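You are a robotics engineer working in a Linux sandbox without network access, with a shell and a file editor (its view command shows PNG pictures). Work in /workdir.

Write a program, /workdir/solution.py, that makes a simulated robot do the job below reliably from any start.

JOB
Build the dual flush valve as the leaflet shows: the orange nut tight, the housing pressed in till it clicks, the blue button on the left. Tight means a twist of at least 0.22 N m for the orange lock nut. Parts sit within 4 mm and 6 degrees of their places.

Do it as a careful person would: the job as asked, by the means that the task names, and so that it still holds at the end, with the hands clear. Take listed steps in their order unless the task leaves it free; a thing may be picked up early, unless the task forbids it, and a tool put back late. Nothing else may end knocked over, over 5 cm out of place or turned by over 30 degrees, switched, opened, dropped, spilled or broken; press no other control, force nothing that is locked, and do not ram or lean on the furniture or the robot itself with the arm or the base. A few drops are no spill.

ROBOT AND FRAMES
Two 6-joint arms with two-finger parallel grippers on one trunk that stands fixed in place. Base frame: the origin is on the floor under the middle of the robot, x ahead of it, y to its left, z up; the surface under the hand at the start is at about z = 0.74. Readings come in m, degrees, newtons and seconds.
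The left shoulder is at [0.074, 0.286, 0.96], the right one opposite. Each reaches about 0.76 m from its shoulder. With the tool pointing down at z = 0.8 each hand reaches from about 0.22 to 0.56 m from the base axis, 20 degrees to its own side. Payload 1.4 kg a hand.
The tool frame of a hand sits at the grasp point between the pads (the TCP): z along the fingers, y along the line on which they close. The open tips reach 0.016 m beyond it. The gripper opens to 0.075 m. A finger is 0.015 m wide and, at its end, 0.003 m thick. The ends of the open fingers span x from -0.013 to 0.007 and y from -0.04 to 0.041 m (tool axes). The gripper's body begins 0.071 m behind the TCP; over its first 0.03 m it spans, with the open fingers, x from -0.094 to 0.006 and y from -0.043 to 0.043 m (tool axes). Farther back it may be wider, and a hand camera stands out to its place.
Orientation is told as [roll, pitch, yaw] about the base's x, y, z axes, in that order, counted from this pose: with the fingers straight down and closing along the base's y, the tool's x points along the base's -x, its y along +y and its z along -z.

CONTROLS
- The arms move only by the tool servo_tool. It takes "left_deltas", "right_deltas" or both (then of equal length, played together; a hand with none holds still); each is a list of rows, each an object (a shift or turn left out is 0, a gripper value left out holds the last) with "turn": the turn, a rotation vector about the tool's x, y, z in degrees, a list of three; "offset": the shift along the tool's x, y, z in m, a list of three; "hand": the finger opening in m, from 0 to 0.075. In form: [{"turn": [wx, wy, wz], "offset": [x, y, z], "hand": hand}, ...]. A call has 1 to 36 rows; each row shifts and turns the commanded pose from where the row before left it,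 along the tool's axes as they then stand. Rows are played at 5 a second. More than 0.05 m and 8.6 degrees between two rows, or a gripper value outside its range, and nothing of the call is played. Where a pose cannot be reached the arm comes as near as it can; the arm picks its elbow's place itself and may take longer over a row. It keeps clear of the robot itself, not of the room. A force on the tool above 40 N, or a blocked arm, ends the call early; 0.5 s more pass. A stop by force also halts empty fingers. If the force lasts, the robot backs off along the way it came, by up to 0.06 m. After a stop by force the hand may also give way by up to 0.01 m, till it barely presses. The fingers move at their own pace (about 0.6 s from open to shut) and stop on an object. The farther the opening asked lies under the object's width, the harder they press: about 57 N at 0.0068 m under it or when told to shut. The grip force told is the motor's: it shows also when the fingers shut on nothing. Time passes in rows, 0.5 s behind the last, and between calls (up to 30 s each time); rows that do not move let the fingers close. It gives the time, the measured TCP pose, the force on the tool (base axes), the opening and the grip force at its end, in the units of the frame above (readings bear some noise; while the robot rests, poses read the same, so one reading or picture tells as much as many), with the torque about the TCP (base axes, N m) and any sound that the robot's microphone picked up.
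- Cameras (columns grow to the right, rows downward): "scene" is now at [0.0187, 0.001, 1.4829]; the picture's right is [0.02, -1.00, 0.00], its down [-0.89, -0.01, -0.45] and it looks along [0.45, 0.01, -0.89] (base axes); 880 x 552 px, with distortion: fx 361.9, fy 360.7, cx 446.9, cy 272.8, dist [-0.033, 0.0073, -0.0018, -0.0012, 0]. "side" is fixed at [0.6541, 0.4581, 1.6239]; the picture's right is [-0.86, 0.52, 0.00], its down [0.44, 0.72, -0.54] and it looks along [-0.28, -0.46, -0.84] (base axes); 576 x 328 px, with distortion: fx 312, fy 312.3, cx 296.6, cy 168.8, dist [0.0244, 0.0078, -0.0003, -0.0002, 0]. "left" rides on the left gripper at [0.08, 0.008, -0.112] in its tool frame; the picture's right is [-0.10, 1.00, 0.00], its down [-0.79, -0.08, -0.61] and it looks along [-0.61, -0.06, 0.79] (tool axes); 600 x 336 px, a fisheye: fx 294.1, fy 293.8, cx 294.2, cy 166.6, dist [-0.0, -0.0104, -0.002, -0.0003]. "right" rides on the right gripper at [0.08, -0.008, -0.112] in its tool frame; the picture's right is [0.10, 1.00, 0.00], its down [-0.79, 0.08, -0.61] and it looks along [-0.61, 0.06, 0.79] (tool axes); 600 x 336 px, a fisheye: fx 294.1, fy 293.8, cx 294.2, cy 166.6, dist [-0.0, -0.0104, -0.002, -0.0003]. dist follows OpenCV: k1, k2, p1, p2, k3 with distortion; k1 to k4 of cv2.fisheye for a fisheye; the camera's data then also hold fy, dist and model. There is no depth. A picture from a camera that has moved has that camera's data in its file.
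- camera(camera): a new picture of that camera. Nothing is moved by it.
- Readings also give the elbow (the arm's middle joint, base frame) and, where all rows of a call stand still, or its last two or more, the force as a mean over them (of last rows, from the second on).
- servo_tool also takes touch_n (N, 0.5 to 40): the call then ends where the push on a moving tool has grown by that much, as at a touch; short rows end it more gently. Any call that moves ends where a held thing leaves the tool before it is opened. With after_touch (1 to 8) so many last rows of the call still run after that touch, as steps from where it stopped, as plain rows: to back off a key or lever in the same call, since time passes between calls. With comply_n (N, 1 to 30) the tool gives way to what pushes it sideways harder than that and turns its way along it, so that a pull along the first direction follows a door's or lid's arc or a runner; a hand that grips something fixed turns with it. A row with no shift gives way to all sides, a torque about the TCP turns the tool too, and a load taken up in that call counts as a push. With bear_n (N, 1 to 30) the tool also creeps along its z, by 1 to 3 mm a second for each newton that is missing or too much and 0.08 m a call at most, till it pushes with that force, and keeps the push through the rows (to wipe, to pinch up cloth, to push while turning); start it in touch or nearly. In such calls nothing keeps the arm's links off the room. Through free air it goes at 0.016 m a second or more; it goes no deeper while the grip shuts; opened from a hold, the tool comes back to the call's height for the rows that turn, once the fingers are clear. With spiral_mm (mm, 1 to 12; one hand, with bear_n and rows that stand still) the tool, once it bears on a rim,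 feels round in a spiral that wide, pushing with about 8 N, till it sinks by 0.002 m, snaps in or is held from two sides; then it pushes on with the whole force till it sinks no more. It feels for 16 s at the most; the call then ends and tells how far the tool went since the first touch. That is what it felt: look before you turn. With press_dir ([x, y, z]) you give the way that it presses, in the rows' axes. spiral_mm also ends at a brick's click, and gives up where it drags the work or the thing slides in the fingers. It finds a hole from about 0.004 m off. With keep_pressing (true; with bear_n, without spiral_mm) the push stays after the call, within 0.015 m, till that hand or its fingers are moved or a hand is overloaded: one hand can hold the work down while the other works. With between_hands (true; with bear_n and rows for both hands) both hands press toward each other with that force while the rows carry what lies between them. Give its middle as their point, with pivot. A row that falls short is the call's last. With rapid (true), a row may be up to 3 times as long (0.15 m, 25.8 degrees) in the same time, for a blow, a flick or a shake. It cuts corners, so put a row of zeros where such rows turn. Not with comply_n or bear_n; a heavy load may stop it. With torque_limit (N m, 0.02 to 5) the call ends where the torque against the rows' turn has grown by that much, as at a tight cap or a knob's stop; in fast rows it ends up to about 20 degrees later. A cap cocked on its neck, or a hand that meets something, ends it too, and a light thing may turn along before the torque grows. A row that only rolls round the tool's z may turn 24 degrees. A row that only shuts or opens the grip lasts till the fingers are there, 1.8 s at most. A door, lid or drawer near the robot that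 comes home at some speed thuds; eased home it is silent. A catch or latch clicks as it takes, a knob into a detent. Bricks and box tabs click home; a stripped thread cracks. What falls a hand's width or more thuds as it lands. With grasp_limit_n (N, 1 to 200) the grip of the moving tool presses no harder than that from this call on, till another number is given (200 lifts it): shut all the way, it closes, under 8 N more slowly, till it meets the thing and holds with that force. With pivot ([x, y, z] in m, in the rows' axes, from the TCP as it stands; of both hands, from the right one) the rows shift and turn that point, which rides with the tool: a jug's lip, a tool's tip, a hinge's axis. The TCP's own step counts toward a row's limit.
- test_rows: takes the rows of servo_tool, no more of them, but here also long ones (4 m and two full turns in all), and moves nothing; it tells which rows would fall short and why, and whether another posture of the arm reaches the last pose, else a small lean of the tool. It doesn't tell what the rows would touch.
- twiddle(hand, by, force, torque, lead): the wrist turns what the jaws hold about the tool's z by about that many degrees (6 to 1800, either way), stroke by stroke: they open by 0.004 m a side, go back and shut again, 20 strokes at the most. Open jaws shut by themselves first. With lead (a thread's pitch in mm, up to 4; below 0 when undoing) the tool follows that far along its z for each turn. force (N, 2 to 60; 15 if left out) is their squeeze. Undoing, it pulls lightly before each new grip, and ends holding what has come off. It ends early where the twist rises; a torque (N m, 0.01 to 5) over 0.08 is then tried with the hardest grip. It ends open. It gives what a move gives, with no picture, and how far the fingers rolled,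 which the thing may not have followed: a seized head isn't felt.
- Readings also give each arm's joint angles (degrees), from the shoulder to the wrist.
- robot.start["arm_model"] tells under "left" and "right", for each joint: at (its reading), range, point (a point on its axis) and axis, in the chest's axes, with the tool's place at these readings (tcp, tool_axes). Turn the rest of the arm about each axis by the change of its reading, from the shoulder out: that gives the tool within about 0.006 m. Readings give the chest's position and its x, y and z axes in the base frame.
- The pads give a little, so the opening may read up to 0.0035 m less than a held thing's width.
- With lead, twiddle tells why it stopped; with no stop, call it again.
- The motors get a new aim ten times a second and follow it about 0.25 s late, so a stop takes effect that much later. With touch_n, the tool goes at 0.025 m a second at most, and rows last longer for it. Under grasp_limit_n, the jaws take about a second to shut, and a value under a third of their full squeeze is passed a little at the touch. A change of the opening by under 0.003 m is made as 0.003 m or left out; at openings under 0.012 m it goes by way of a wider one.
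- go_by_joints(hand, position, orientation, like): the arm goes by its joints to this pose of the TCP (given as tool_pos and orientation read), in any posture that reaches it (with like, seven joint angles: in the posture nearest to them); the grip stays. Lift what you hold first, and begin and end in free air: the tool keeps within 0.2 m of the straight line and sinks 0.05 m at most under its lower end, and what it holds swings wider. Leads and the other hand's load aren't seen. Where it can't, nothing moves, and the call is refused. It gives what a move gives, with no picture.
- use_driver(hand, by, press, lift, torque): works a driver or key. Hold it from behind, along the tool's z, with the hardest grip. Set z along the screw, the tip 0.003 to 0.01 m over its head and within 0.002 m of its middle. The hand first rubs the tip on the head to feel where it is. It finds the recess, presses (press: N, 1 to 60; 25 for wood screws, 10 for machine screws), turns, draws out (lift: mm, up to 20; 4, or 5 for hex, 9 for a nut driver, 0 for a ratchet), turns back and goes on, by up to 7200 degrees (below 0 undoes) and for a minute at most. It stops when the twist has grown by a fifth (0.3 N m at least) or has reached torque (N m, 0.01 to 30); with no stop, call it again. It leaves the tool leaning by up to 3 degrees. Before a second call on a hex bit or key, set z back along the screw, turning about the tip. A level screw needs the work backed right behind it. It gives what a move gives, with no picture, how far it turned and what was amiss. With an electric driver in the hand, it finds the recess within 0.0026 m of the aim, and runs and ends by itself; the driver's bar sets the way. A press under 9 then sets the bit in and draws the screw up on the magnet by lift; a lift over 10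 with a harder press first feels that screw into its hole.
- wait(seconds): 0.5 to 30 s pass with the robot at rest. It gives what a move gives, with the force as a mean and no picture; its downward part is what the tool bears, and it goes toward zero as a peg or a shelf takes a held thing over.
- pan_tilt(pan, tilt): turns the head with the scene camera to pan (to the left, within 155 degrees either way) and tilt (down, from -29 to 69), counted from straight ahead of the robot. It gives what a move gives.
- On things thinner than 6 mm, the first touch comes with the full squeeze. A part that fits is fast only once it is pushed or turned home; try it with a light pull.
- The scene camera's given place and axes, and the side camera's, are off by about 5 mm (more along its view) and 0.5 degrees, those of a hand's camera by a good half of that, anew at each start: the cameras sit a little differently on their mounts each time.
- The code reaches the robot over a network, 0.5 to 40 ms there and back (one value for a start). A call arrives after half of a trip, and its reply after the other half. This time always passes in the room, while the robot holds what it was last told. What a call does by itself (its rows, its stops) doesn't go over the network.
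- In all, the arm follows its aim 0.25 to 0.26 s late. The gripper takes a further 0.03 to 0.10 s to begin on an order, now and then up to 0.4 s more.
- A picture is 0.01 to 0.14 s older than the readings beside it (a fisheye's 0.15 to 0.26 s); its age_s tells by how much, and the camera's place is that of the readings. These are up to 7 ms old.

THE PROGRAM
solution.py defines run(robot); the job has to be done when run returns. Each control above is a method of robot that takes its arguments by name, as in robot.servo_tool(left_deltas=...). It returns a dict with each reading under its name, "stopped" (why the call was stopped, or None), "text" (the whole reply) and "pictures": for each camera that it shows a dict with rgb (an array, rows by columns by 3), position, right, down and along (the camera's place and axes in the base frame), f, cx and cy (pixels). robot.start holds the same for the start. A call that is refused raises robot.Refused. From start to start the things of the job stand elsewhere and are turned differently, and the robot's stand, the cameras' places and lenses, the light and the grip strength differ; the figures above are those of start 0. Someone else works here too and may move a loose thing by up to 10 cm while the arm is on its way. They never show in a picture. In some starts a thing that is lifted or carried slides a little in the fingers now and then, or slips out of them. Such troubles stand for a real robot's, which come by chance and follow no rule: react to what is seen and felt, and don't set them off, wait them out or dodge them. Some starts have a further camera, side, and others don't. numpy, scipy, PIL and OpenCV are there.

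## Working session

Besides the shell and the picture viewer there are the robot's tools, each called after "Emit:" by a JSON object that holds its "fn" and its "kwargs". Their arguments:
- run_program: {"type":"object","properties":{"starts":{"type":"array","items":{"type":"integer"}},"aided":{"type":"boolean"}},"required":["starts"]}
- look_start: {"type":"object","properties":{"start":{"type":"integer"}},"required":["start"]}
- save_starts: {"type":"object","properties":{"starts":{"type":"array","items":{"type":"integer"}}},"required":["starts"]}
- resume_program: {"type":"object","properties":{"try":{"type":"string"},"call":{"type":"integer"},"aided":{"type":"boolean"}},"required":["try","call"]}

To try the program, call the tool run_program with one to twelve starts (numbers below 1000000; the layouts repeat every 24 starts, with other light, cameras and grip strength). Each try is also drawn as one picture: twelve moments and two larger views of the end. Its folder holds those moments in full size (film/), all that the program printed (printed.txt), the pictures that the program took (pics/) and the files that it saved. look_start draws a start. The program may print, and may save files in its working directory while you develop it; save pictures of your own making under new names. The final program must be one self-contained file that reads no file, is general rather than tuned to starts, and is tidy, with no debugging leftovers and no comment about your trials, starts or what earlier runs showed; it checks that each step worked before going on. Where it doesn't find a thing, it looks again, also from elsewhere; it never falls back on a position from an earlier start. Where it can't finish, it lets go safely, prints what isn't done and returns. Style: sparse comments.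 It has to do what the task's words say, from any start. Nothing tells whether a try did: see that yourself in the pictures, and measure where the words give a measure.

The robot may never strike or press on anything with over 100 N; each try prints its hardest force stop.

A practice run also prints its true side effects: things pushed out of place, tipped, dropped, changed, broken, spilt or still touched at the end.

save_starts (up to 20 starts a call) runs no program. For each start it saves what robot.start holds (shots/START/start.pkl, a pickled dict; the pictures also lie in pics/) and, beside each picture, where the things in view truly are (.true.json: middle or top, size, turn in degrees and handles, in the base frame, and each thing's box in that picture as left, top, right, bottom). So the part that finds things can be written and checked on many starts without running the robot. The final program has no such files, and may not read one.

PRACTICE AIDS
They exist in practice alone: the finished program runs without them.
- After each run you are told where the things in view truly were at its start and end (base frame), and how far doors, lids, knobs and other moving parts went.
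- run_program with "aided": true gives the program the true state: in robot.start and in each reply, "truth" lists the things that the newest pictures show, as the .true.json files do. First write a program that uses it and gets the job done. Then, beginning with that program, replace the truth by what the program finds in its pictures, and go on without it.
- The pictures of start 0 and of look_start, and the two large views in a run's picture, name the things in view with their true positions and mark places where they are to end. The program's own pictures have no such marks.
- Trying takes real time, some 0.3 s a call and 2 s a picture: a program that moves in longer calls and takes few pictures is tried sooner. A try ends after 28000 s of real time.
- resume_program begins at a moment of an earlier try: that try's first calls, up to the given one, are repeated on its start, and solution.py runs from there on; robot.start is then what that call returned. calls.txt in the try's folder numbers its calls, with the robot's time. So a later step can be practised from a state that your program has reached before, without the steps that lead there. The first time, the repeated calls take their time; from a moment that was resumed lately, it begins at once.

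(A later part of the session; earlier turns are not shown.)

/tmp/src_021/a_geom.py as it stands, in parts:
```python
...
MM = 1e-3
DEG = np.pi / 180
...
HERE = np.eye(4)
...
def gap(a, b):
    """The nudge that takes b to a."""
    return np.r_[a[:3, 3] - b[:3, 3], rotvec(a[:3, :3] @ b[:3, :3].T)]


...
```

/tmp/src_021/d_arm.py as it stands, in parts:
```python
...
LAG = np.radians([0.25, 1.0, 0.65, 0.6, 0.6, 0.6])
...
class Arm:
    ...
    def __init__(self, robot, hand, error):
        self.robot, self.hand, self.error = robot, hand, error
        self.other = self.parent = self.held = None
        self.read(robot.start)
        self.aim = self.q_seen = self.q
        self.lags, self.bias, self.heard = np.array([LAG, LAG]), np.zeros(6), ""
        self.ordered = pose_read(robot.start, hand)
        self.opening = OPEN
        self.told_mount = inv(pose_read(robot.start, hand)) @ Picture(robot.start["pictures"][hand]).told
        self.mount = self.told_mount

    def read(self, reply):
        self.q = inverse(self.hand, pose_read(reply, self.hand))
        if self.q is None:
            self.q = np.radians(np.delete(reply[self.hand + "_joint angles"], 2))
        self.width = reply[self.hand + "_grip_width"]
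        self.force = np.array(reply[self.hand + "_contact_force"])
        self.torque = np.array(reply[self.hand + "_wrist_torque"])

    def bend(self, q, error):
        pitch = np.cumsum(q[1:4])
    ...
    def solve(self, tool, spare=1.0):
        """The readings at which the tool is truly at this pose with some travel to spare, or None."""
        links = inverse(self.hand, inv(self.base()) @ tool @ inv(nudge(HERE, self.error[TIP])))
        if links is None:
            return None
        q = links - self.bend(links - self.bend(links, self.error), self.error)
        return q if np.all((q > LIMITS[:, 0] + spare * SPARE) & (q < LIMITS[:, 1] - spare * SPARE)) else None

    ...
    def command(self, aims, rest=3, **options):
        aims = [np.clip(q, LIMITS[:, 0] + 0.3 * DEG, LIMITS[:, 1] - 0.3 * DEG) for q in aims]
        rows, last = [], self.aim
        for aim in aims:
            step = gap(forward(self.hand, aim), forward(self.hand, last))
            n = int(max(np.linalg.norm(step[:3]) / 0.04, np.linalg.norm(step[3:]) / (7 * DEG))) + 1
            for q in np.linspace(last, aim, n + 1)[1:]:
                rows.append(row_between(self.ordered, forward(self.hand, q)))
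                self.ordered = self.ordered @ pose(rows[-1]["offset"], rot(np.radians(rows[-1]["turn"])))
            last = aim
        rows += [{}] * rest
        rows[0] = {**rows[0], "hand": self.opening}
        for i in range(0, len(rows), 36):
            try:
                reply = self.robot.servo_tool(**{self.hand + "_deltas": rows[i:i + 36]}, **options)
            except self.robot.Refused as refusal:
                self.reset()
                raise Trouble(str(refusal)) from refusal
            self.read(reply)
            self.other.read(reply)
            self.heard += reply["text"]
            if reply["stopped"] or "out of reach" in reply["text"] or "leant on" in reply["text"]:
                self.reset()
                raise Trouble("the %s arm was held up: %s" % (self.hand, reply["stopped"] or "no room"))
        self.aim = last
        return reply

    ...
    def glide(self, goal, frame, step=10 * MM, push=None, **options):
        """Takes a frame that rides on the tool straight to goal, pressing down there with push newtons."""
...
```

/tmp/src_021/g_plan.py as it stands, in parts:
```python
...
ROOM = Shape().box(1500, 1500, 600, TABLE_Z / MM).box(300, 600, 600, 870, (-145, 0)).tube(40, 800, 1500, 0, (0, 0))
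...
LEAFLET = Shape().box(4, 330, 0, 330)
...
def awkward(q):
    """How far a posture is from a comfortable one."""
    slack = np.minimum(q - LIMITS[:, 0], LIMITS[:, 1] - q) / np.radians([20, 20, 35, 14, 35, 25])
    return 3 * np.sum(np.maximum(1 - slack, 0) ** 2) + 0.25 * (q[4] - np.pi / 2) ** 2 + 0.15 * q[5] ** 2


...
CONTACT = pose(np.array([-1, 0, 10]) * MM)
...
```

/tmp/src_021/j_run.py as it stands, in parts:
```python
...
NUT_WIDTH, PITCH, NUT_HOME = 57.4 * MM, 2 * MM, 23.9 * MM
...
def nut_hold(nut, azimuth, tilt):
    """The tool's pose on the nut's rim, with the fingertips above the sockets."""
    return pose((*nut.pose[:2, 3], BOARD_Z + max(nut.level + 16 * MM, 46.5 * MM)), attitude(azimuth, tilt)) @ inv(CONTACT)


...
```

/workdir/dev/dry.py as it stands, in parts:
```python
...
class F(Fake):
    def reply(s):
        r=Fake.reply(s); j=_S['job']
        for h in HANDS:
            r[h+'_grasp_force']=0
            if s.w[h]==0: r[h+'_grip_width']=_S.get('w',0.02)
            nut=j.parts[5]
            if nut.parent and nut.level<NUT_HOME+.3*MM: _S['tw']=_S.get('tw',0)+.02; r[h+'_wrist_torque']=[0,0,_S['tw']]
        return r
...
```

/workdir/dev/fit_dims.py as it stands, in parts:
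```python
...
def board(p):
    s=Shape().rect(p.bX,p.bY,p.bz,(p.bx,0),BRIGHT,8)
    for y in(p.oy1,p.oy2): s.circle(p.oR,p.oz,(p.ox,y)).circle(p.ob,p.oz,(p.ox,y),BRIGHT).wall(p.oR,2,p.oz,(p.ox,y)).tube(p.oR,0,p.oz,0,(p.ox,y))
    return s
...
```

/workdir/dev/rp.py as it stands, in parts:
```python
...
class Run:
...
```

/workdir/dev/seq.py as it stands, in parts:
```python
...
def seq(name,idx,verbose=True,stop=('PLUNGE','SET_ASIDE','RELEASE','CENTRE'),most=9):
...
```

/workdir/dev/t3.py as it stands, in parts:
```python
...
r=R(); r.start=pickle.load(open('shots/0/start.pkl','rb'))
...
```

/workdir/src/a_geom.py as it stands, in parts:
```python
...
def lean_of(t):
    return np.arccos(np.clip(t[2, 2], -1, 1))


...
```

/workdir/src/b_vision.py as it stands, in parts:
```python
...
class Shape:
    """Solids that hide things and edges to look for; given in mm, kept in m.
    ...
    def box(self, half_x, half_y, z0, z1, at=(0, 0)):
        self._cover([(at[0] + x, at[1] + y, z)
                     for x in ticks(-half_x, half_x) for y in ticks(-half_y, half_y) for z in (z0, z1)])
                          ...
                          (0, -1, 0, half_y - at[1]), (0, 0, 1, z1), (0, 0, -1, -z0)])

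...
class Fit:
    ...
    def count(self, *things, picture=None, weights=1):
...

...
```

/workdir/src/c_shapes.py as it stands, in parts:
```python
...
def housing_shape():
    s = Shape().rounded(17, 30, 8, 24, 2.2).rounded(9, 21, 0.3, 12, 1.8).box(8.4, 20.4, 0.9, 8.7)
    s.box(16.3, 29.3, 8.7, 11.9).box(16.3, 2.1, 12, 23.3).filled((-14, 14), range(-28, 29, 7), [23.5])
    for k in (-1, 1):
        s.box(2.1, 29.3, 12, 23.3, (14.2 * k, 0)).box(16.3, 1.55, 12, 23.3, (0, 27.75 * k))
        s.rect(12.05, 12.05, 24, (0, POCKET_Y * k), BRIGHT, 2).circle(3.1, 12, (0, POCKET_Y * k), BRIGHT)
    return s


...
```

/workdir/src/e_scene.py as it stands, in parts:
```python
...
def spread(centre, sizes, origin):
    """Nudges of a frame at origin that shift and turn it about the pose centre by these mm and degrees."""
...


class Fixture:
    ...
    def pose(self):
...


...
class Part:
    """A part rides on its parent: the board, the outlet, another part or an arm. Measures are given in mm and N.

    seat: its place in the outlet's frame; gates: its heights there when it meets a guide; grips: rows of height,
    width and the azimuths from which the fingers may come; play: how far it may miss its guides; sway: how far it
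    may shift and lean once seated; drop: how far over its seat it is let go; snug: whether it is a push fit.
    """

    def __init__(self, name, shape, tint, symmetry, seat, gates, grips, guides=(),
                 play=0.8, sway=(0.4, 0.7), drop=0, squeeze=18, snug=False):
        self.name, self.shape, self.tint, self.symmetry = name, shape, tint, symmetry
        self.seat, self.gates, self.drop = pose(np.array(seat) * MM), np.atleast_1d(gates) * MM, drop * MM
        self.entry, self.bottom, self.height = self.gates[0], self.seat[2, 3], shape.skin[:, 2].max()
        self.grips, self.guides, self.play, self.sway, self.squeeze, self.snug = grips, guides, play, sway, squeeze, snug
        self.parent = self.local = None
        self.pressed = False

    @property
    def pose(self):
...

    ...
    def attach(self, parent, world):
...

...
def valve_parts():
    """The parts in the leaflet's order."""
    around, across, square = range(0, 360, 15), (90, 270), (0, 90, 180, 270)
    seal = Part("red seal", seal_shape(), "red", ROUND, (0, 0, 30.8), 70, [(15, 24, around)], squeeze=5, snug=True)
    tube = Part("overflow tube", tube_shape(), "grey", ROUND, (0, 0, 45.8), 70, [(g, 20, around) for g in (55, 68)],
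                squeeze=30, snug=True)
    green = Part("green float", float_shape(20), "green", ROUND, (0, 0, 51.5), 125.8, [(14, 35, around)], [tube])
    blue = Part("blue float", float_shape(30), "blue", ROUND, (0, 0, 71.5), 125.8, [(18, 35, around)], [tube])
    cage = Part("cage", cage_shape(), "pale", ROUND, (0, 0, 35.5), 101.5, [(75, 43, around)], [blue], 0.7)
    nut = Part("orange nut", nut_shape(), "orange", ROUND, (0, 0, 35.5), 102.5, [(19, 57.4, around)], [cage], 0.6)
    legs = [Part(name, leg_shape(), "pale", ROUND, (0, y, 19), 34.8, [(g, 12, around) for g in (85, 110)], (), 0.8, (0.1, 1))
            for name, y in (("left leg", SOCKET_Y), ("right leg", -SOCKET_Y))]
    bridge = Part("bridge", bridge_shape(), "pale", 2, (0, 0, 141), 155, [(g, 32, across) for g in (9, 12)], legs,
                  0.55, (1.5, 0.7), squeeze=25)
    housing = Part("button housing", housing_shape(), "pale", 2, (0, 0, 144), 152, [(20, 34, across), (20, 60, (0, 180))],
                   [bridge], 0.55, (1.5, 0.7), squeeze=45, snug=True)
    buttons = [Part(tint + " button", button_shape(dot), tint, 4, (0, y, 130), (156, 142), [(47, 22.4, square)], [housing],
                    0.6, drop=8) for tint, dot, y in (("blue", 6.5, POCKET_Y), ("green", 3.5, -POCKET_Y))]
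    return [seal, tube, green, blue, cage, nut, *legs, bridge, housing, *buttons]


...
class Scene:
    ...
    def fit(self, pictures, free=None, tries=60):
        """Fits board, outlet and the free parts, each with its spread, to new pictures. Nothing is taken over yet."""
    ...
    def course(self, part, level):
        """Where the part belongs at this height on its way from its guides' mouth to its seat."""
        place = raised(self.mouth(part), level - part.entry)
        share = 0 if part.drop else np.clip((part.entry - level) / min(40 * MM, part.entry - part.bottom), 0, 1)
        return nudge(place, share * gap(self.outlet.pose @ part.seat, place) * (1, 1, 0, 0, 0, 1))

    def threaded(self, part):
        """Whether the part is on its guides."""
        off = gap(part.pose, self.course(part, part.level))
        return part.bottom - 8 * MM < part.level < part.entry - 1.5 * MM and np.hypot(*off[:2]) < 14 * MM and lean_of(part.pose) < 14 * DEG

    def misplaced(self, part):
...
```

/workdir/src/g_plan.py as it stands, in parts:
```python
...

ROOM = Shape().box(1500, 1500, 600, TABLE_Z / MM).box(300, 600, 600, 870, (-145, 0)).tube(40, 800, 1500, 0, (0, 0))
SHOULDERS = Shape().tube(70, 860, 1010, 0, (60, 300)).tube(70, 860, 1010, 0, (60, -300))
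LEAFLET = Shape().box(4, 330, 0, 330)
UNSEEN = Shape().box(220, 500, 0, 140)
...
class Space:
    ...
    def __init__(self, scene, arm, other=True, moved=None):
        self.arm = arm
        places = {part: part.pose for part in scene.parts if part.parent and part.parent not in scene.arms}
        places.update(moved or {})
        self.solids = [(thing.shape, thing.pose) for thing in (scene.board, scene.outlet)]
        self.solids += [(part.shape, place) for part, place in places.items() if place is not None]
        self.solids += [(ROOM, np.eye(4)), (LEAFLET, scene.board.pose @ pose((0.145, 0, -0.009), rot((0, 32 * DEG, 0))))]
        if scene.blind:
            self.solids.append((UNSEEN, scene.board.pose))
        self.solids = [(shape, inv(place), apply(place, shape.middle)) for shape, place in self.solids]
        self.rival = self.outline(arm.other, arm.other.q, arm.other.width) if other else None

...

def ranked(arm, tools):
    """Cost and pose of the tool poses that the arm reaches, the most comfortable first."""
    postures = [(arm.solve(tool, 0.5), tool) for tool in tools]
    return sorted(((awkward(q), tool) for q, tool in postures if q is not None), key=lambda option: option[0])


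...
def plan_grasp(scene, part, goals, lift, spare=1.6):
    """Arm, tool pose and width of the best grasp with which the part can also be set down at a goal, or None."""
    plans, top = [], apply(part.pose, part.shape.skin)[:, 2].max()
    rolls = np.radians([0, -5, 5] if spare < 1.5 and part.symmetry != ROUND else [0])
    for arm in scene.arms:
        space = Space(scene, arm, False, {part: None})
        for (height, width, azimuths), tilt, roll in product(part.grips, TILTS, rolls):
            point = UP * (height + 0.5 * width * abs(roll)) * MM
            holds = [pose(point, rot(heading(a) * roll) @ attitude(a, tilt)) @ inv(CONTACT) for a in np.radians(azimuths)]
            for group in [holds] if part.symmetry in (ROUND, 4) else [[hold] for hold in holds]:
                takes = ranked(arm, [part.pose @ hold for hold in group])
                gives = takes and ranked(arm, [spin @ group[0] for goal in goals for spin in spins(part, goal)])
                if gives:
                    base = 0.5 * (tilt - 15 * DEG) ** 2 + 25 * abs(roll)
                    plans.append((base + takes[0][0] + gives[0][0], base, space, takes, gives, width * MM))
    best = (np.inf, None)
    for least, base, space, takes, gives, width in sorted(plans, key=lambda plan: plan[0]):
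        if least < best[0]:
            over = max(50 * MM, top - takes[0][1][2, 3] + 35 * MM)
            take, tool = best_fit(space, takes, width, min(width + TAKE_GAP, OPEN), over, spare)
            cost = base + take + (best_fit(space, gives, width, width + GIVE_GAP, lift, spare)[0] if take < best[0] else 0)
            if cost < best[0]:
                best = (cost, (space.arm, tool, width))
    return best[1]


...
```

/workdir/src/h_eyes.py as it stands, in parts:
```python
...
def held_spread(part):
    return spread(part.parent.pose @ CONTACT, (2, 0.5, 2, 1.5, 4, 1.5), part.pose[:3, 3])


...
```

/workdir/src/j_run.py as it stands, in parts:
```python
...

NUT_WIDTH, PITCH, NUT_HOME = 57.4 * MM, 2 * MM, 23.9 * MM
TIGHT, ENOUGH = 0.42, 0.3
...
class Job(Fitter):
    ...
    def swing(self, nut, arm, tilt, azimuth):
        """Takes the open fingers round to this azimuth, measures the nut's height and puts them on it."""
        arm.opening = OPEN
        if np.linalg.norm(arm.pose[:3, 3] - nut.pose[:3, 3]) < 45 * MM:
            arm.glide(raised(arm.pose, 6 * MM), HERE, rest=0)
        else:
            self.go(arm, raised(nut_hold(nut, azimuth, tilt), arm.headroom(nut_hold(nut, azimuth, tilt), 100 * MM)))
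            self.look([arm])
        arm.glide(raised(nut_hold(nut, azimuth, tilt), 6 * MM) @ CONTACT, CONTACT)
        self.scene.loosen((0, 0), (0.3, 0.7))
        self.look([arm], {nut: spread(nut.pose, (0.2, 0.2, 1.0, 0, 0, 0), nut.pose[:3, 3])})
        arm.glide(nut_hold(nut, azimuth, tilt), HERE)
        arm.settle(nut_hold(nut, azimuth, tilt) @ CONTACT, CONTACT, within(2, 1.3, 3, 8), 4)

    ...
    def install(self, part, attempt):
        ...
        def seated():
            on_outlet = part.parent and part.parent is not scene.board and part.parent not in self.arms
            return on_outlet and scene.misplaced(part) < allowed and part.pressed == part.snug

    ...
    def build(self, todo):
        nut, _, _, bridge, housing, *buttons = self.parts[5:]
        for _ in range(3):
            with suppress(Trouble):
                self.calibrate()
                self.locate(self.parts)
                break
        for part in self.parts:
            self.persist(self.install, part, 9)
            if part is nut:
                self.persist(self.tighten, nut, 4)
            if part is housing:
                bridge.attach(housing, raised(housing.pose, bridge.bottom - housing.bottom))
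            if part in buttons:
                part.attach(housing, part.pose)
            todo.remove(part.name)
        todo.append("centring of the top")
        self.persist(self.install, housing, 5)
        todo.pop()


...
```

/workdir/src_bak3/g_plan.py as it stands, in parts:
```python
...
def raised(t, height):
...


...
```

```bash
cd /workdir; sed -i 's/s.rect(12.05, 12.05, 24, (0, POCKET_Y \* k), BRIGHT, 2)/s.rect(12.05, 12.05, 24, (0, POCKET_Y * k), step=2)/' src/c_shapes.py; cat > /tmp/a.py <<'E'
exec(open('/workdir/dev/rp.py').read())
R=Run('021_start5'); c=[r for r in R.rec if r[0]=='cmd' and 746<=r[1]<=796]
f=lambda v:' '.join('%5.2f'%x if abs(x)>.005 else '    .' for x in v)
print((c[0][4]/DEG).round(0))
for a,b in zip(c,c[1:]): print(b[1],'daim',f((b[3]-a[3])/DEG),'| dq',f(((b[4]-a[4])/DEG).round(2)*(abs(b[4]-a[4])>.04*DEG)),'| lead',f((b[3]-b[4])/DEG))
E
python /tmp/a.py
```

```text
[ 20.  38.  65.  74.  69. -67.]
748 daim -0.10     .     .     .     .     . | dq -0.08 -0.12  0.78 -0.67     .     . | lead -0.52  0.83  0.49 -0.36 -0.87 -0.40
749 daim     . -2.29     .     .     .     . | dq -0.17     . -0.04  0.08 -0.23 -0.10 | lead -0.35 -1.47  0.53 -0.43 -0.65 -0.30
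750 daim     . -0.45     .     . -0.18     . | dq     . -0.09  0.09 -0.06 -0.31  0.07 | lead -0.33 -1.83  0.44 -0.38 -0.52 -0.37
751 daim     . -0.40     .     .     . -0.45 | dq     . -0.60     .     .     . -0.28 | lead -0.31 -1.63  0.45 -0.36 -0.48 -0.54
752 daim     .  2.99     .     .     .     . | dq     .  0.04  0.14 -0.14  0.11 -0.26 | lead -0.34  1.32  0.31 -0.22 -0.59 -0.28
755 daim     .     .     .     . -0.20 -0.94 | dq     .  0.31 -0.07  0.06 -0.17 -0.69 | lead -0.32  1.01  0.38 -0.28 -0.61 -0.52
756 daim -0.13     .     .     .     .  1.85 | dq -0.07     .  0.14 -0.06     .  0.74 | lead -0.38  0.98  0.24 -0.22 -0.61  0.59
757 daim     .     .     .     .     . -1.25 | dq     .  0.09  0.11 -0.06 -0.04 -0.13 | lead -0.39  0.89  0.13 -0.16 -0.57 -0.53
758 daim     . -2.51     .     .  1.11 -0.16 | dq -0.05     . -0.16  0.08     .     . | lead -0.34 -1.62  0.29 -0.24  0.51 -0.68
759 daim     . -0.36     .     .     .     . | dq     . -0.10  0.07     .  0.27 -0.32 | lead -0.36 -1.88  0.22 -0.21  0.24 -0.36
760 daim     . -0.30     .     . -1.01  1.19 | dq -0.07 -0.39  0.17 -0.13 -0.31  0.31 | lead -0.29 -1.80  0.06 -0.08 -0.46  0.52
763 daim     .     .     .     .     . -1.69 | dq     . -0.11 -0.08  0.08     . -0.52 | lead -0.29 -1.69  0.14 -0.16 -0.44 -0.64
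764 daim     .     .     .     .  1.15  1.93 | dq     .     . -0.08     .  0.39  0.79 | lead -0.29 -1.70  0.22 -0.19  0.32  0.50
767 daim     .     .     .     . -0.96 -1.94 | dq     .     .     .     . -0.05 -0.85 | lead -0.29 -1.70  0.24 -0.21 -0.59 -0.59
768 daim     .     .     .     .  1.20  2.17 | dq     . -0.06  0.07 -0.08  0.08  0.76 | lead -0.27 -1.65  0.16 -0.13  0.54  0.82
769 daim     .     .     .     .  0.19  0.46 | dq     . -0.15     .     .  0.43  0.83 | lead -0.28 -1.50  0.18 -0.15  0.30  0.45
770 daim     .     .     .     . -1.02 -1.39 | dq     .     . -0.06  0.06 -0.11 -0.20 | lead -0.28 -1.53  0.24 -0.22 -0.61 -0.73
771 daim     .     .     .     . -0.16 -0.34 | dq     . -0.06  0.08 -0.04     . -0.16 | lead -0.30 -1.46  0.16 -0.18 -0.79 -0.91
772 daim     .     .     .     . -0.15 -0.28 | dq -0.07     .  0.04 -0.05 -0.46 -0.92 | lead -0.23 -1.44  0.12 -0.12 -0.49 -0.27
775 daim     .  2.42     . -0.83 -0.65  1.47 | dq     .  0.11     . -0.44 -0.33  0.56 | lead -0.22  0.87  0.15 -0.51 -0.81  0.65
776 daim     .  0.38     .     .     .  1.79 | dq  0.05  0.31     .     . -0.17  1.90 | lead -0.27  0.94  0.16 -0.49 -0.64  0.54
777 daim     .     .     .     .  1.33  0.16 | dq -0.04     .     .     .  0.20  0.26 | lead -0.23  0.93  0.14 -0.45  0.49  0.43
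778 daim     .     .     .     .  0.13     . | dq     .  0.10 -0.14  0.15 -0.04 -0.06 | lead -0.21  0.83  0.28 -0.60  0.67  0.49
779 daim     .     .     .     .  0.11     . | dq     .     .     .     .     .     . | lead -0.19  0.81  0.29 -0.60  0.77  0.51
780 daim     .     .     .     .     . -1.02 | dq     . -0.05  0.10 -0.09  0.57     . | lead -0.20  0.87  0.18 -0.51  0.20 -0.49
783 daim     .     .     .     . -1.30 -0.92 | dq     .     .     .     . -0.16 -0.79 | lead -0.19  0.83  0.19 -0.51 -0.94 -0.62
784 daim     .     .     .  1.75 -0.18 -0.91 | dq     .  0.05 -0.05  0.74 -0.57 -0.95 | lead -0.18  0.78  0.24  0.50 -0.56 -0.57
785 daim     .     .     .     .  1.16 -1.11 | dq     .     .  0.05  0.05  0.09 -1.47 | lead -0.14  0.77  0.19  0.45  0.52 -0.21
786 daim     .     .     .     .  0.10     . | dq     . -0.08  0.08  0.13  0.16  0.09 | lead -0.17  0.85  0.11  0.31  0.46 -0.30
787 daim     .     .     . -1.31  0.11  1.94 | dq     .  0.14 -0.15 -0.17  0.19  1.20 | lead -0.16  0.72  0.27 -0.83  0.38  0.44
788 daim     .     .     .     . -1.10 -1.73 | dq     . -0.14  0.28 -0.51 -0.11 -0.70 | lead -0.19  0.86 -0.01 -0.32 -0.61 -0.59
791 daim     .     .     .     . -0.55 -0.23 | dq     .  0.16 -0.23  0.10 -0.42 -0.26 | lead -0.15  0.70  0.22 -0.41 -0.73 -0.56
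792 daim     .     .     .     .  1.34  2.55 | dq     .     .  0.06 -0.04  0.10  1.41 | lead -0.15  0.73  0.16 -0.37  0.50  0.59
793 daim     .     .     .     .  0.18  0.18 | dq     .     .     .     .  0.17  0.39 | lead -0.16  0.71  0.17 -0.39  0.51  0.38
794 daim     .     .     .     .     . -1.13 | dq     .     . -0.04     .     . -0.29 | lead -0.15  0.68  0.21 -0.42  0.50 -0.45
795 daim     .     .     .     .     .  0.95 | dq     . -0.08  0.16 -0.14  0.23  0.17 | lead -0.19  0.75  0.06 -0.28  0.26  0.33
796 daim     .     .     .     . -1.01     . | dq -0.06  0.06 -0.09  0.11 -0.14 -0.10 | lead -0.12  0.69  0.15 -0.38 -0.61  0.42
```

```bash
cd /workdir
python - <<'E'
def edit(p,*pairs):
    s=open(p).read()
    for a,b in pairs:
        assert s.count(a)==1,(p,a,s.count(a))
        s=s.replace(a,b)
    open(p,'w').write(s)
edit('src/g_plan.py',
(".box(300, 600, 600, 870, (-145, 0))",".box(300, 600, 600, 886, (-127, 0))"),
("LEAFLET = ","WALLS = Shape().box(900, 100, -200, 900, (0, 692)).box(900, 100, -200, 900, (0, -730))\nLEAFLET = "),
("        self.solids += [(ROOM, np.eye(4)), (LEAFLET,","        self.solids += [(ROOM, HERE), (WALLS, scene.board.pose)]\n        self.solids += [(LEAFLET,"),
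('''                takes = ranked(arm, [part.pose @ hold for hold in group])
''','''                takes = ranked(arm, [part.pose @ hold for hold in group], part.tried)
'''),
('''def ranked(arm, tools):
    """Cost and pose of the tool poses that the arm reaches, the most comfortable first."""
    postures = [(arm.solve(tool, 0.5), tool) for tool in tools]
    return sorted(((awkward(q), tool) for q, tool in postures if q is not None), key=lambda option: option[0])
''','''def ranked(arm, tools, tried=()):
    """Cost and pose of the tool poses that the arm reaches, the comfortable and untried ones first."""
    options = []
    for tool in tools:
        q = arm.solve(tool, 0.5)
        if q is not None:
            repeats = sum(other is arm and np.linalg.norm(gap(tool, old)[3:]) < 22 * DEG for other, old in tried)
            options.append((awkward(q) + repeats ** 2, tool))
    return sorted(options, key=lambda option: option[0])
'''))
edit('src/e_scene.py',
("    may shift and lean once seated; drop: how far over its seat it is let go; snug: whether it is a push fit.\n",
 "    may shift and lean once seated; drop: how far over its seat it is let go; snug: whether it is a push fit;\n    clicks: whether it slides in freely and then latches.\n"),
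("drop=0, squeeze=18, snug=False):","drop=0, squeeze=18, snug=False, clicks=False):"),
('''        self.grips, self.guides, self.play, self.sway, self.squeeze, self.snug = grips, guides, play, sway, squeeze, snug
        self.parent = self.local = None
        self.pressed = False
''','''        self.grips, self.guides, self.play, self.sway, self.squeeze = grips, guides, play, sway, squeeze
        self.snug, self.clicks, self.pressed, self.tried = snug, clicks, False, []
        self.parent = self.local = None
'''),
("[bridge], 0.55, (1.5, 0.7), squeeze=45, snug=True)","[bridge], 0.45, (1.5, 0.7), squeeze=45, clicks=True)"),
("(0, 0, 141), 155,","(0, 0, 140.6), 155,"),
("(0, 0, 144), 152, [","(0, 0, 144), 151.5, ["),
('''        off = gap(part.pose, self.course(part, part.level))
        return part.bottom - 8 * MM < part.level < part.entry - 1.5 * MM and np.hypot(*off[:2]) < 14 * MM and lean_of(part.pose) < 14 * DEG
''','''        near = np.hypot(*gap(part.pose, self.course(part, part.level))[:2]) < 20 * MM and lean_of(part.pose) < 14 * DEG
        return part.pressed or near and part.bottom - 8 * MM < part.level < part.entry - 1.5 * MM
'''),
("        share = 0 if part.drop else np.clip(","        share = 0 if part.drop else 1 if part.pressed else np.clip("))
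edit('src/h_eyes.py',
('''    return spread(part.parent.pose @ CONTACT, (2, 0.5, 2, 1.5, 4, 1.5), part.pose[:3, 3])''',
'''    turns = (0.6, 0.7, 0.6) if part.squeeze > 40 else (1.5, 4, 1.5)
    return spread(part.parent.pose @ CONTACT, (2, 0.5, 2, *turns), part.pose[:3, 3])'''))
edit('src/d_arm.py',
('''        self.torque = np.array(reply[self.hand + "_wrist_torque"])
''','''        self.torque = np.array(reply[self.hand + "_wrist_torque"])
        self.clicked |= "heard: snap" in reply.get("text", "")
'''),
('''        self.other = self.parent = self.held = None
''','''        self.other = self.parent = self.held = None
        self.clicked = False
'''),
('self.lags, self.bias, self.heard = np.array([LAG, LAG]), np.zeros(6), ""','self.lags, self.bias = np.array([LAG, LAG]), np.zeros(6)'),
('''            self.heard += reply["text"]
''',''))
edit('src/j_run.py',
('''            arm.glide(raised(arm.pose, 6 * MM), HERE, rest=0)
''','''            arm.glide(raised(arm.pose, SWING), HERE, rest=1)
'''),
('''        arm.glide(raised(nut_hold(nut, azimuth, tilt), 6 * MM) @ CONTACT, CONTACT)
''','''        arm.glide(raised(nut_hold(nut, azimuth, tilt), SWING) @ CONTACT, CONTACT)
'''),
("NUT_WIDTH, PITCH, NUT_HOME = 57.4 * MM, 2 * MM, 23.9 * MM","NUT_WIDTH, PITCH, NUT_HOME, SWING = 57.4 * MM, 2 * MM, 23.9 * MM, 18 * MM"),
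("and part.pressed == part.snug","and part.pressed == (part.snug or part.clicks)"),
('''            if part is housing:
                bridge.attach(housing, raised(housing.pose, bridge.bottom - housing.bottom))
''',''),
("nut, _, _, bridge, housing, *buttons = self.parts[5:]","nut, housing, buttons = self.parts[5], self.parts[9], self.parts[10:]"))
E
grep -n "heard" -r src; cat > /tmp/a.py <<'E'
exec(open('/workdir/dev/rp.py').read())
R=Run('021_start13')
print([n for n in R.fits if 380<n<560])
E
python /tmp/a.py; grep -n "TROUBLE" runs/021_start13/log.txt | head -3 | cut -c1-200; grep -c . runs/021_start13/log.txt
```

```text
src/d_arm.py:52:        self.clicked |= "heard: snap" in reply.get("text", "")
src/i_job.py:141:            if before < floor + 0.5 * MM or push > hardest or "snap" in arm.heard:
src/i_job.py:167:            if "snap" in part.parent.heard or part.level < part.bottom + slack:
src/i_job.py:186:        part.parent.heard = ""
[387, 396, 408, 410, 419, 429, 438, 445, 447, 456, 465, 477, 488, 497, 506, 515, 524, 533, 543]
562: 405  759s TROUBLE the right arm was held up: stopped in row 22 (right hand): the force on the tool passed its limit at 40 N (the readings are from after the stop); the commanded pose is now the m
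646: 442  843s TROUBLE the right arm was held up: stopped in row 4 (right hand): the arm was blocked (hand on something outside); the commanded pose is now the measured one
1275: 742 1400s TROUBLE there is no way to grip it
1466
```

```bash
cd /workdir; wc -l src/*.py; cat src/i_job.py
```

```text
   138 src/a_geom.py
   329 src/b_vision.py
   129 src/c_shapes.py
   219 src/d_arm.py
   275 src/e_scene.py
   186 src/f_find.py
   205 src/g_plan.py
   167 src/h_eyes.py
   265 src/i_job.py
   165 src/j_run.py
  2078 total
# ---------------------------------------------------------------- setting parts

LIGHT_PUSH = 6
RETRIES = np.array([(0, 0, 0), (0, 0, 0), (0.9, 0.5, 0), (-0.9, 0.5, 0), (0, -1, 0)]) * MM


class Fitter(Eyes):
    """Takes parts and puts them in their places."""

    def lose(self, part):
        if part.parent in self.arms:
            part.parent.held = None
        if part.pressed:
            part.attach(self.scene.outlet, part.pose)
        else:
            part.parent = None

    def fetch(self, part):
        scene = self.scene
        self.locate([part], part)
        if not part.parent:
            raise Trouble("it was not found")
        plan = plan_setting(scene, part) or plan_setting(scene, part, 1.0)
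        if not plan and scene.threaded(part):
            plan = plan_grasp(scene, part, [part.pose], 10 * MM, 0.6)
        plan = plan or plan_grasp(scene, part, list(islice(berths(scene, part), 8)), HOVER, 1.0)
        if not plan:
            self.lose(part)
            raise Trouble("there is no way to grip it")
        self.pick(part, *plan)

    def pick(self, part, arm, tool, width):
        hold, lift = inv(part.pose) @ tool, arm.headroom(tool, 110 * MM)
        top = apply(part.pose, part.shape.skin)[:, 2].max() - (tool @ CONTACT)[2, 3]
        arm.opening = min(width + TAKE_GAP, OPEN)
        self.go(arm, raised(tool, lift))
        for height in (min(top + 18 * MM, 50 * MM), 1.5 * MM, None):
            if self.look([arm], {part: lying_spread(part)}, [part]):
                self.lose(part)
                raise Trouble("it is not where it was")
            tool = steady(part, hold, tool)
            if height:
                arm.glide(raised(tool, height), HERE)
        arm.settle(tool @ CONTACT, CONTACT, within(1.2, 1.0, 2.5, 8 if part.symmetry == ROUND else 2.5))
        arm.set_fingers(0, 8, grasp_limit_n=part.squeeze)
        if not 0.6 * width < arm.width < width + 3 * MM:
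            raise Trouble("the fingers missed it")
        arm.held = part
        part.attach(arm, part.pose)
        part.local[1, 3] -= (part.local @ pose((hold @ CONTACT)[:3, 3]))[1, 3]
        if not self.scene.threaded(part):
            arm.rise(lift)
        self.watch(part, [arm], True)

    def watch(self, part, arms, doubt=False):
        """Looks at a held part and, with both cameras, at its guides."""
        arm = part.parent
        if arm.width < 5 * MM:
            raise Trouble("it has slipped out")
        free = {part: held_spread(part)}
        if len(arms) > 1:
            free.update({guide: seated_spread(guide) for guide in part.guides if not part.pressed})
        if part in self.look(arms, free, free if doubt else ()):
            raise Misfit("it cannot be made out in the fingers")

    def observe(self, part, tools):
        """Brings the other hand's camera to where it sees the part meet its guides."""
        scene, arm, observer = self.scene, part.parent, part.parent.other
        place = tools[0] @ part.local
        rim = part.shape.skin[part.shape.skin[:, 2] < 12 * MM]
        points = apply(place, np.vstack([rim, rim - 14 * MM * UP]))
        screens = [(gripper_solid(round(arm.width / MM)), inv(tools[0]))]
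        screens += [(p.shape, inv(p.pose)) for p in self.parts if p.parent and p is not part and p not in part.guides]
        own = unit((place[:3, 3] - (tools[0] @ arm.mount)[:3, 3])[:2])

        def cost(eye, azimuth):
            hidden = np.any([s.hides(apply(t, eye), apply(t, points), MM) for s, t in screens], axis=0).mean()
            ray = place[:3, 3] - eye
            return 3 * hidden + 3 * (heading(azimuth)[:2] @ own) ** 2 + 8 * np.linalg.norm(ray) + 2 * (unit(ray)[2] + 0.5) ** 2

        observer.opening = OPEN
        around, space = Space(scene, observer), Space(scene, observer)
        postures = [arm.q] + [q for q in (arm.solve(tool, 0) for tool in tools) if q is not None]
        around.rival = np.vstack([Space.outline(arm, q, OPEN) for q in postures])
        for distances in ((0.21, 0.25, 0.3), (0.35, 0.42)):
            for q in islice(viewpoint(around, place[:3, 3], distances, (45, 55, 65, 75), cost), 8):
                path = space.route(q)
                if path is not None:
                    return observer.follow(path)
        return self.park(observer)

    def present(self, part):
        """Carries the held part over its guides, and gives the turn of it that suits the arm."""
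        arm, mouth = part.parent, self.scene.mouth(part)
        if self.scene.threaded(part):
            self.observe(part, [arm.pose, raised(arm.pose, part.bottom - part.level), raised(arm.pose, HOVER)])
            self.watch(part, self.arms, True)
            return max(spins(part, HERE), key=lambda spin: (mouth @ spin)[:3, 0] @ part.pose[:3, 0])
        depth = part.entry - part.bottom - part.drop
        tool = plan_hold(Space(self.scene, arm, False), part, raised(mouth, -depth), depth + 20 * MM)
        if tool is None:
            raise Misfit("it cannot be set in as it is held")
        tools = [raised(tool, depth), tool, raised(tool, arm.headroom(tool, depth + HOVER))]
        spin = inv(mouth) @ tools[0] @ part.local
        self.go(arm, tools[2])
        self.observe(part, tools)
        return spin

    def align(self, part, track, gate):
        """Brings the part just over a gate, on the line along which the shoulder alone will lower it."""
        arm = part.parent
        weights = within(part.play, 2, 2, yaw_play(part))
        for looks in range(8):
            self.watch(part, self.arms, looks == 0)
            down = arm.jacobian(part.local[:3, 3])[:3, 1]
            weights[:2, 2] = -down[:2] / down[2] * weights[0, 0]
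            goal = pose(down / down[2] * 5 * MM) @ track(gate)
            above = part.pose[2, 3] - goal[2, 3]
            if arm.miss(goal, part.local, weights) < 1 + 0.12 * looks:
                break
            if above > 6 * MM:
                arm.glide(raised(goal, 1 * MM if above < 22 * MM else 14 * MM), part.local)
            if above < 22 * MM:
                arm.settle(goal, part.local, 1.25 * weights)

    def plunge(self, part, gate):
        """Lowers the part into a gate by the shoulder alone, so that no other joint jerks."""
        arm = part.parent
        for _ in range(2):
            sink = (part.level - gate + 4 * MM) / -arm.jacobian(part.local[:3, 3])[2, 1]
            if sink > 0.25 * DEG:
                aims = np.tile(arm.aim, (4, 1))
                aims[:, 1] = max(arm.aim[1], arm.q[1] + arm.lags[1, 1]) + np.linspace(0, sink, 4)
                arm.command(aims)

    def drive(self, part, track, floor, hardest):
        """Slides the part down its track to this height, pushing harder while it sticks."""
        arm, push, gained = part.parent, 0, 0
        for _ in range(30):
            before = part.level
            if before < floor + 0.5 * MM or push > hardest or "snap" in arm.heard:
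                break
            step = 9 * MM if gained > 0.5 and not part.snug and before > floor + 11 * MM else 3.5 * MM
            arm.glide(track(before - step), part.local, 4 * MM, push, rest=2)
            gained = (before - part.level) / step
            push = push + 3 if gained < 0.35 else max(push - 3 * (gained > 0.9 and not part.snug), 0)
        arm.relax()

    def thread(self, part, track, gate, floor):
        """Takes the part through a gate and on toward floor."""
        for offset in RETRIES:
            self.align(part, lambda level: pose(offset) @ track(level), gate)
            self.plunge(part, gate)
            self.drive(part, track, floor, LIGHT_PUSH)
            self.watch(part, self.arms, True)
            centred = np.linalg.norm((part.pose - self.scene.mouth(part))[:2, 3]) < 1.3 * MM
            if part.level < gate - (0.8 if part.snug and centred else 2.5) * MM:
                return
            part.parent.glide(track(gate + 8 * MM), part.local)
        raise Misfit("it does not go in")

    def press(self, part, track):
        """Sends a push fit home."""
        for hardest, slack in ((18, 1.3 * MM), (30, 3 * MM)):
            self.drive(part, track, part.bottom - 14 * MM, hardest)
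            self.watch(part, self.arms, True)
            if "snap" in part.parent.heard or part.level < part.bottom + slack:
                part.pressed = True
                return
        raise Misfit("it does not go home")

    def centre(self, part, track):
        arm, weights = part.parent, within(1, 4, 1.5, 2 * yaw_play(part))
        for _ in range(3):
            goal = track(part.level)
            if arm.miss(goal, part.local, weights) > 1:
                arm.glide(goal, part.local)
                arm.settle(goal, part.local, weights, 3)
                self.watch(part, self.arms)

    def insert(self, part):
        def track(level):
            return self.scene.course(part, level) @ spin

        spin = self.present(part)
        part.parent.heard = ""
        for gate, floor in zip(part.gates, np.r_[part.gates[1:] + 7 * MM, part.bottom + part.drop]):
            if part.level > gate - 1.5 * MM:
                self.thread(part, track, gate, floor)
            elif part.level > floor + 1.5 * MM and not part.snug:
                self.drive(part, track, floor, LIGHT_PUSH + 3)
        if part.snug and not part.pressed:
            self.press(part, track)
        if not part.drop:
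            self.centre(part, track)

    def let_go(self, part, parent, lift):
        arm = part.parent
        space, width = Space(self.scene, arm, False), max(arm.width, part.grips[0][1] * MM)
        gaps = [gap for gap in (18 * MM, 12 * MM) if space.clearance(arm.q, width + gap, False) > 2 * MM]
        arm.held = None
        part.attach(parent, part.pose)
        arm.set_fingers(width + max(gaps + [GIVE_GAP]))
        arm.rise(lift)

    def release(self, part):
        """Lets the part go on its guides, and looks how far down it has come to rest."""
        def trial(level):
            part.attach(scene.outlet, raised(seat, level - part.bottom))
            return trust(scene.fit(pictures, {part: seated_spread(part, 0.7)}), part) + 0.04 * (level == part.bottom), level

        scene = self.scene
        seat = scene.course(part, part.bottom)
        off = np.clip(gap(part.pose, seat)[:2], -2 * part.sway[0] * MM, 2 * part.sway[0] * MM)
        seat = upright(seat[:3, 3] + (*off, 0), yaw_of(part.pose))
        levels = np.arange(part.bottom, part.bottom + max(part.level - part.bottom + 1.5 * MM, MM), 4 * MM)
        self.let_go(part, scene.outlet, min(part.entry - part.bottom + HOVER, 100 * MM))
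        pictures = self.shoot(self.arms)
        trial(max(map(trial, levels))[1])
        free = {part: seated_spread(part, 0.5), **{guide: seated_spread(guide) for guide in part.guides if part.drop}}
        if part in self.digest(pictures, free, free):
            self.lose(part)
        elif abs(part.level - part.bottom) < 2.2 * MM:
            part.attach(scene.outlet, raised(part.pose, part.bottom - part.level))

    def set_aside(self, part):
        """Puts the held part down on a free spot of the board."""
        scene, arm = self.scene, part.parent
        arm.rise(HOVER)
        space = Space(scene, arm, False)
        tools = (plan_hold(space, part, place, HOVER) for place in berths(scene, part))
        tool = next((tool for tool in tools if tool is not None), None)
        if tool is None:
            tool = anyhow(space, part, free_spots(scene, part))
        place = tool @ part.local
        self.go(arm, raised(tool, HOVER))
        self.look([arm], {part: held_spread(part)}, [part])
        arm.glide(raised(place, 5 * MM), part.local)
        arm.settle(raised(place, 5 * MM), part.local, within(3, 2, 0.8, 5))
        self.drive(part, lambda level: raised(place, level + BOARD_Z - place[2, 3]), place[2, 3] - BOARD_Z - 2 * MM, 0)
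        self.let_go(part, scene.board, 80 * MM)
        part.local = level(part.shape, part.local)


def anyhow(space, part, spots):
    """A plain pose of the tool that lays the part down, however it is held."""
    arm = space.arm
    for spot, tilt in product(spots, np.radians([20, 40, 0])):
        turn = attitude(np.arctan2(spot[1] - 0.3 * SIDE[arm.hand], spot[0]), tilt)
        skin = apply(pose(r=turn) @ part.local, part.shape.skin)
        tool = pose(spot - (*skin[:, :2].mean(0), skin[:, 2].min()), turn)
        if fits(space, tool, arm.width, min(arm.width + GIVE_GAP, OPEN), HOVER, 0.6) is not None:
            return tool
    raise Trouble("there is no place to put it down")


def yaw_play(part):
    return 20 if part.symmetry == ROUND else np.degrees(part.play * MM / part.shape.skin[:, 1].max()) * 1.2


def steady(part, hold, tool):
    """The tool's pose for this hold on the part, leaving out any turn of a round part about its axis."""
    if part.symmetry != ROUND:
        return part.pose @ hold
    return part.pose @ upright((0, 0, 0), yaw_of(inv(part.pose) @ tool @ inv(hold))) @ hold
```

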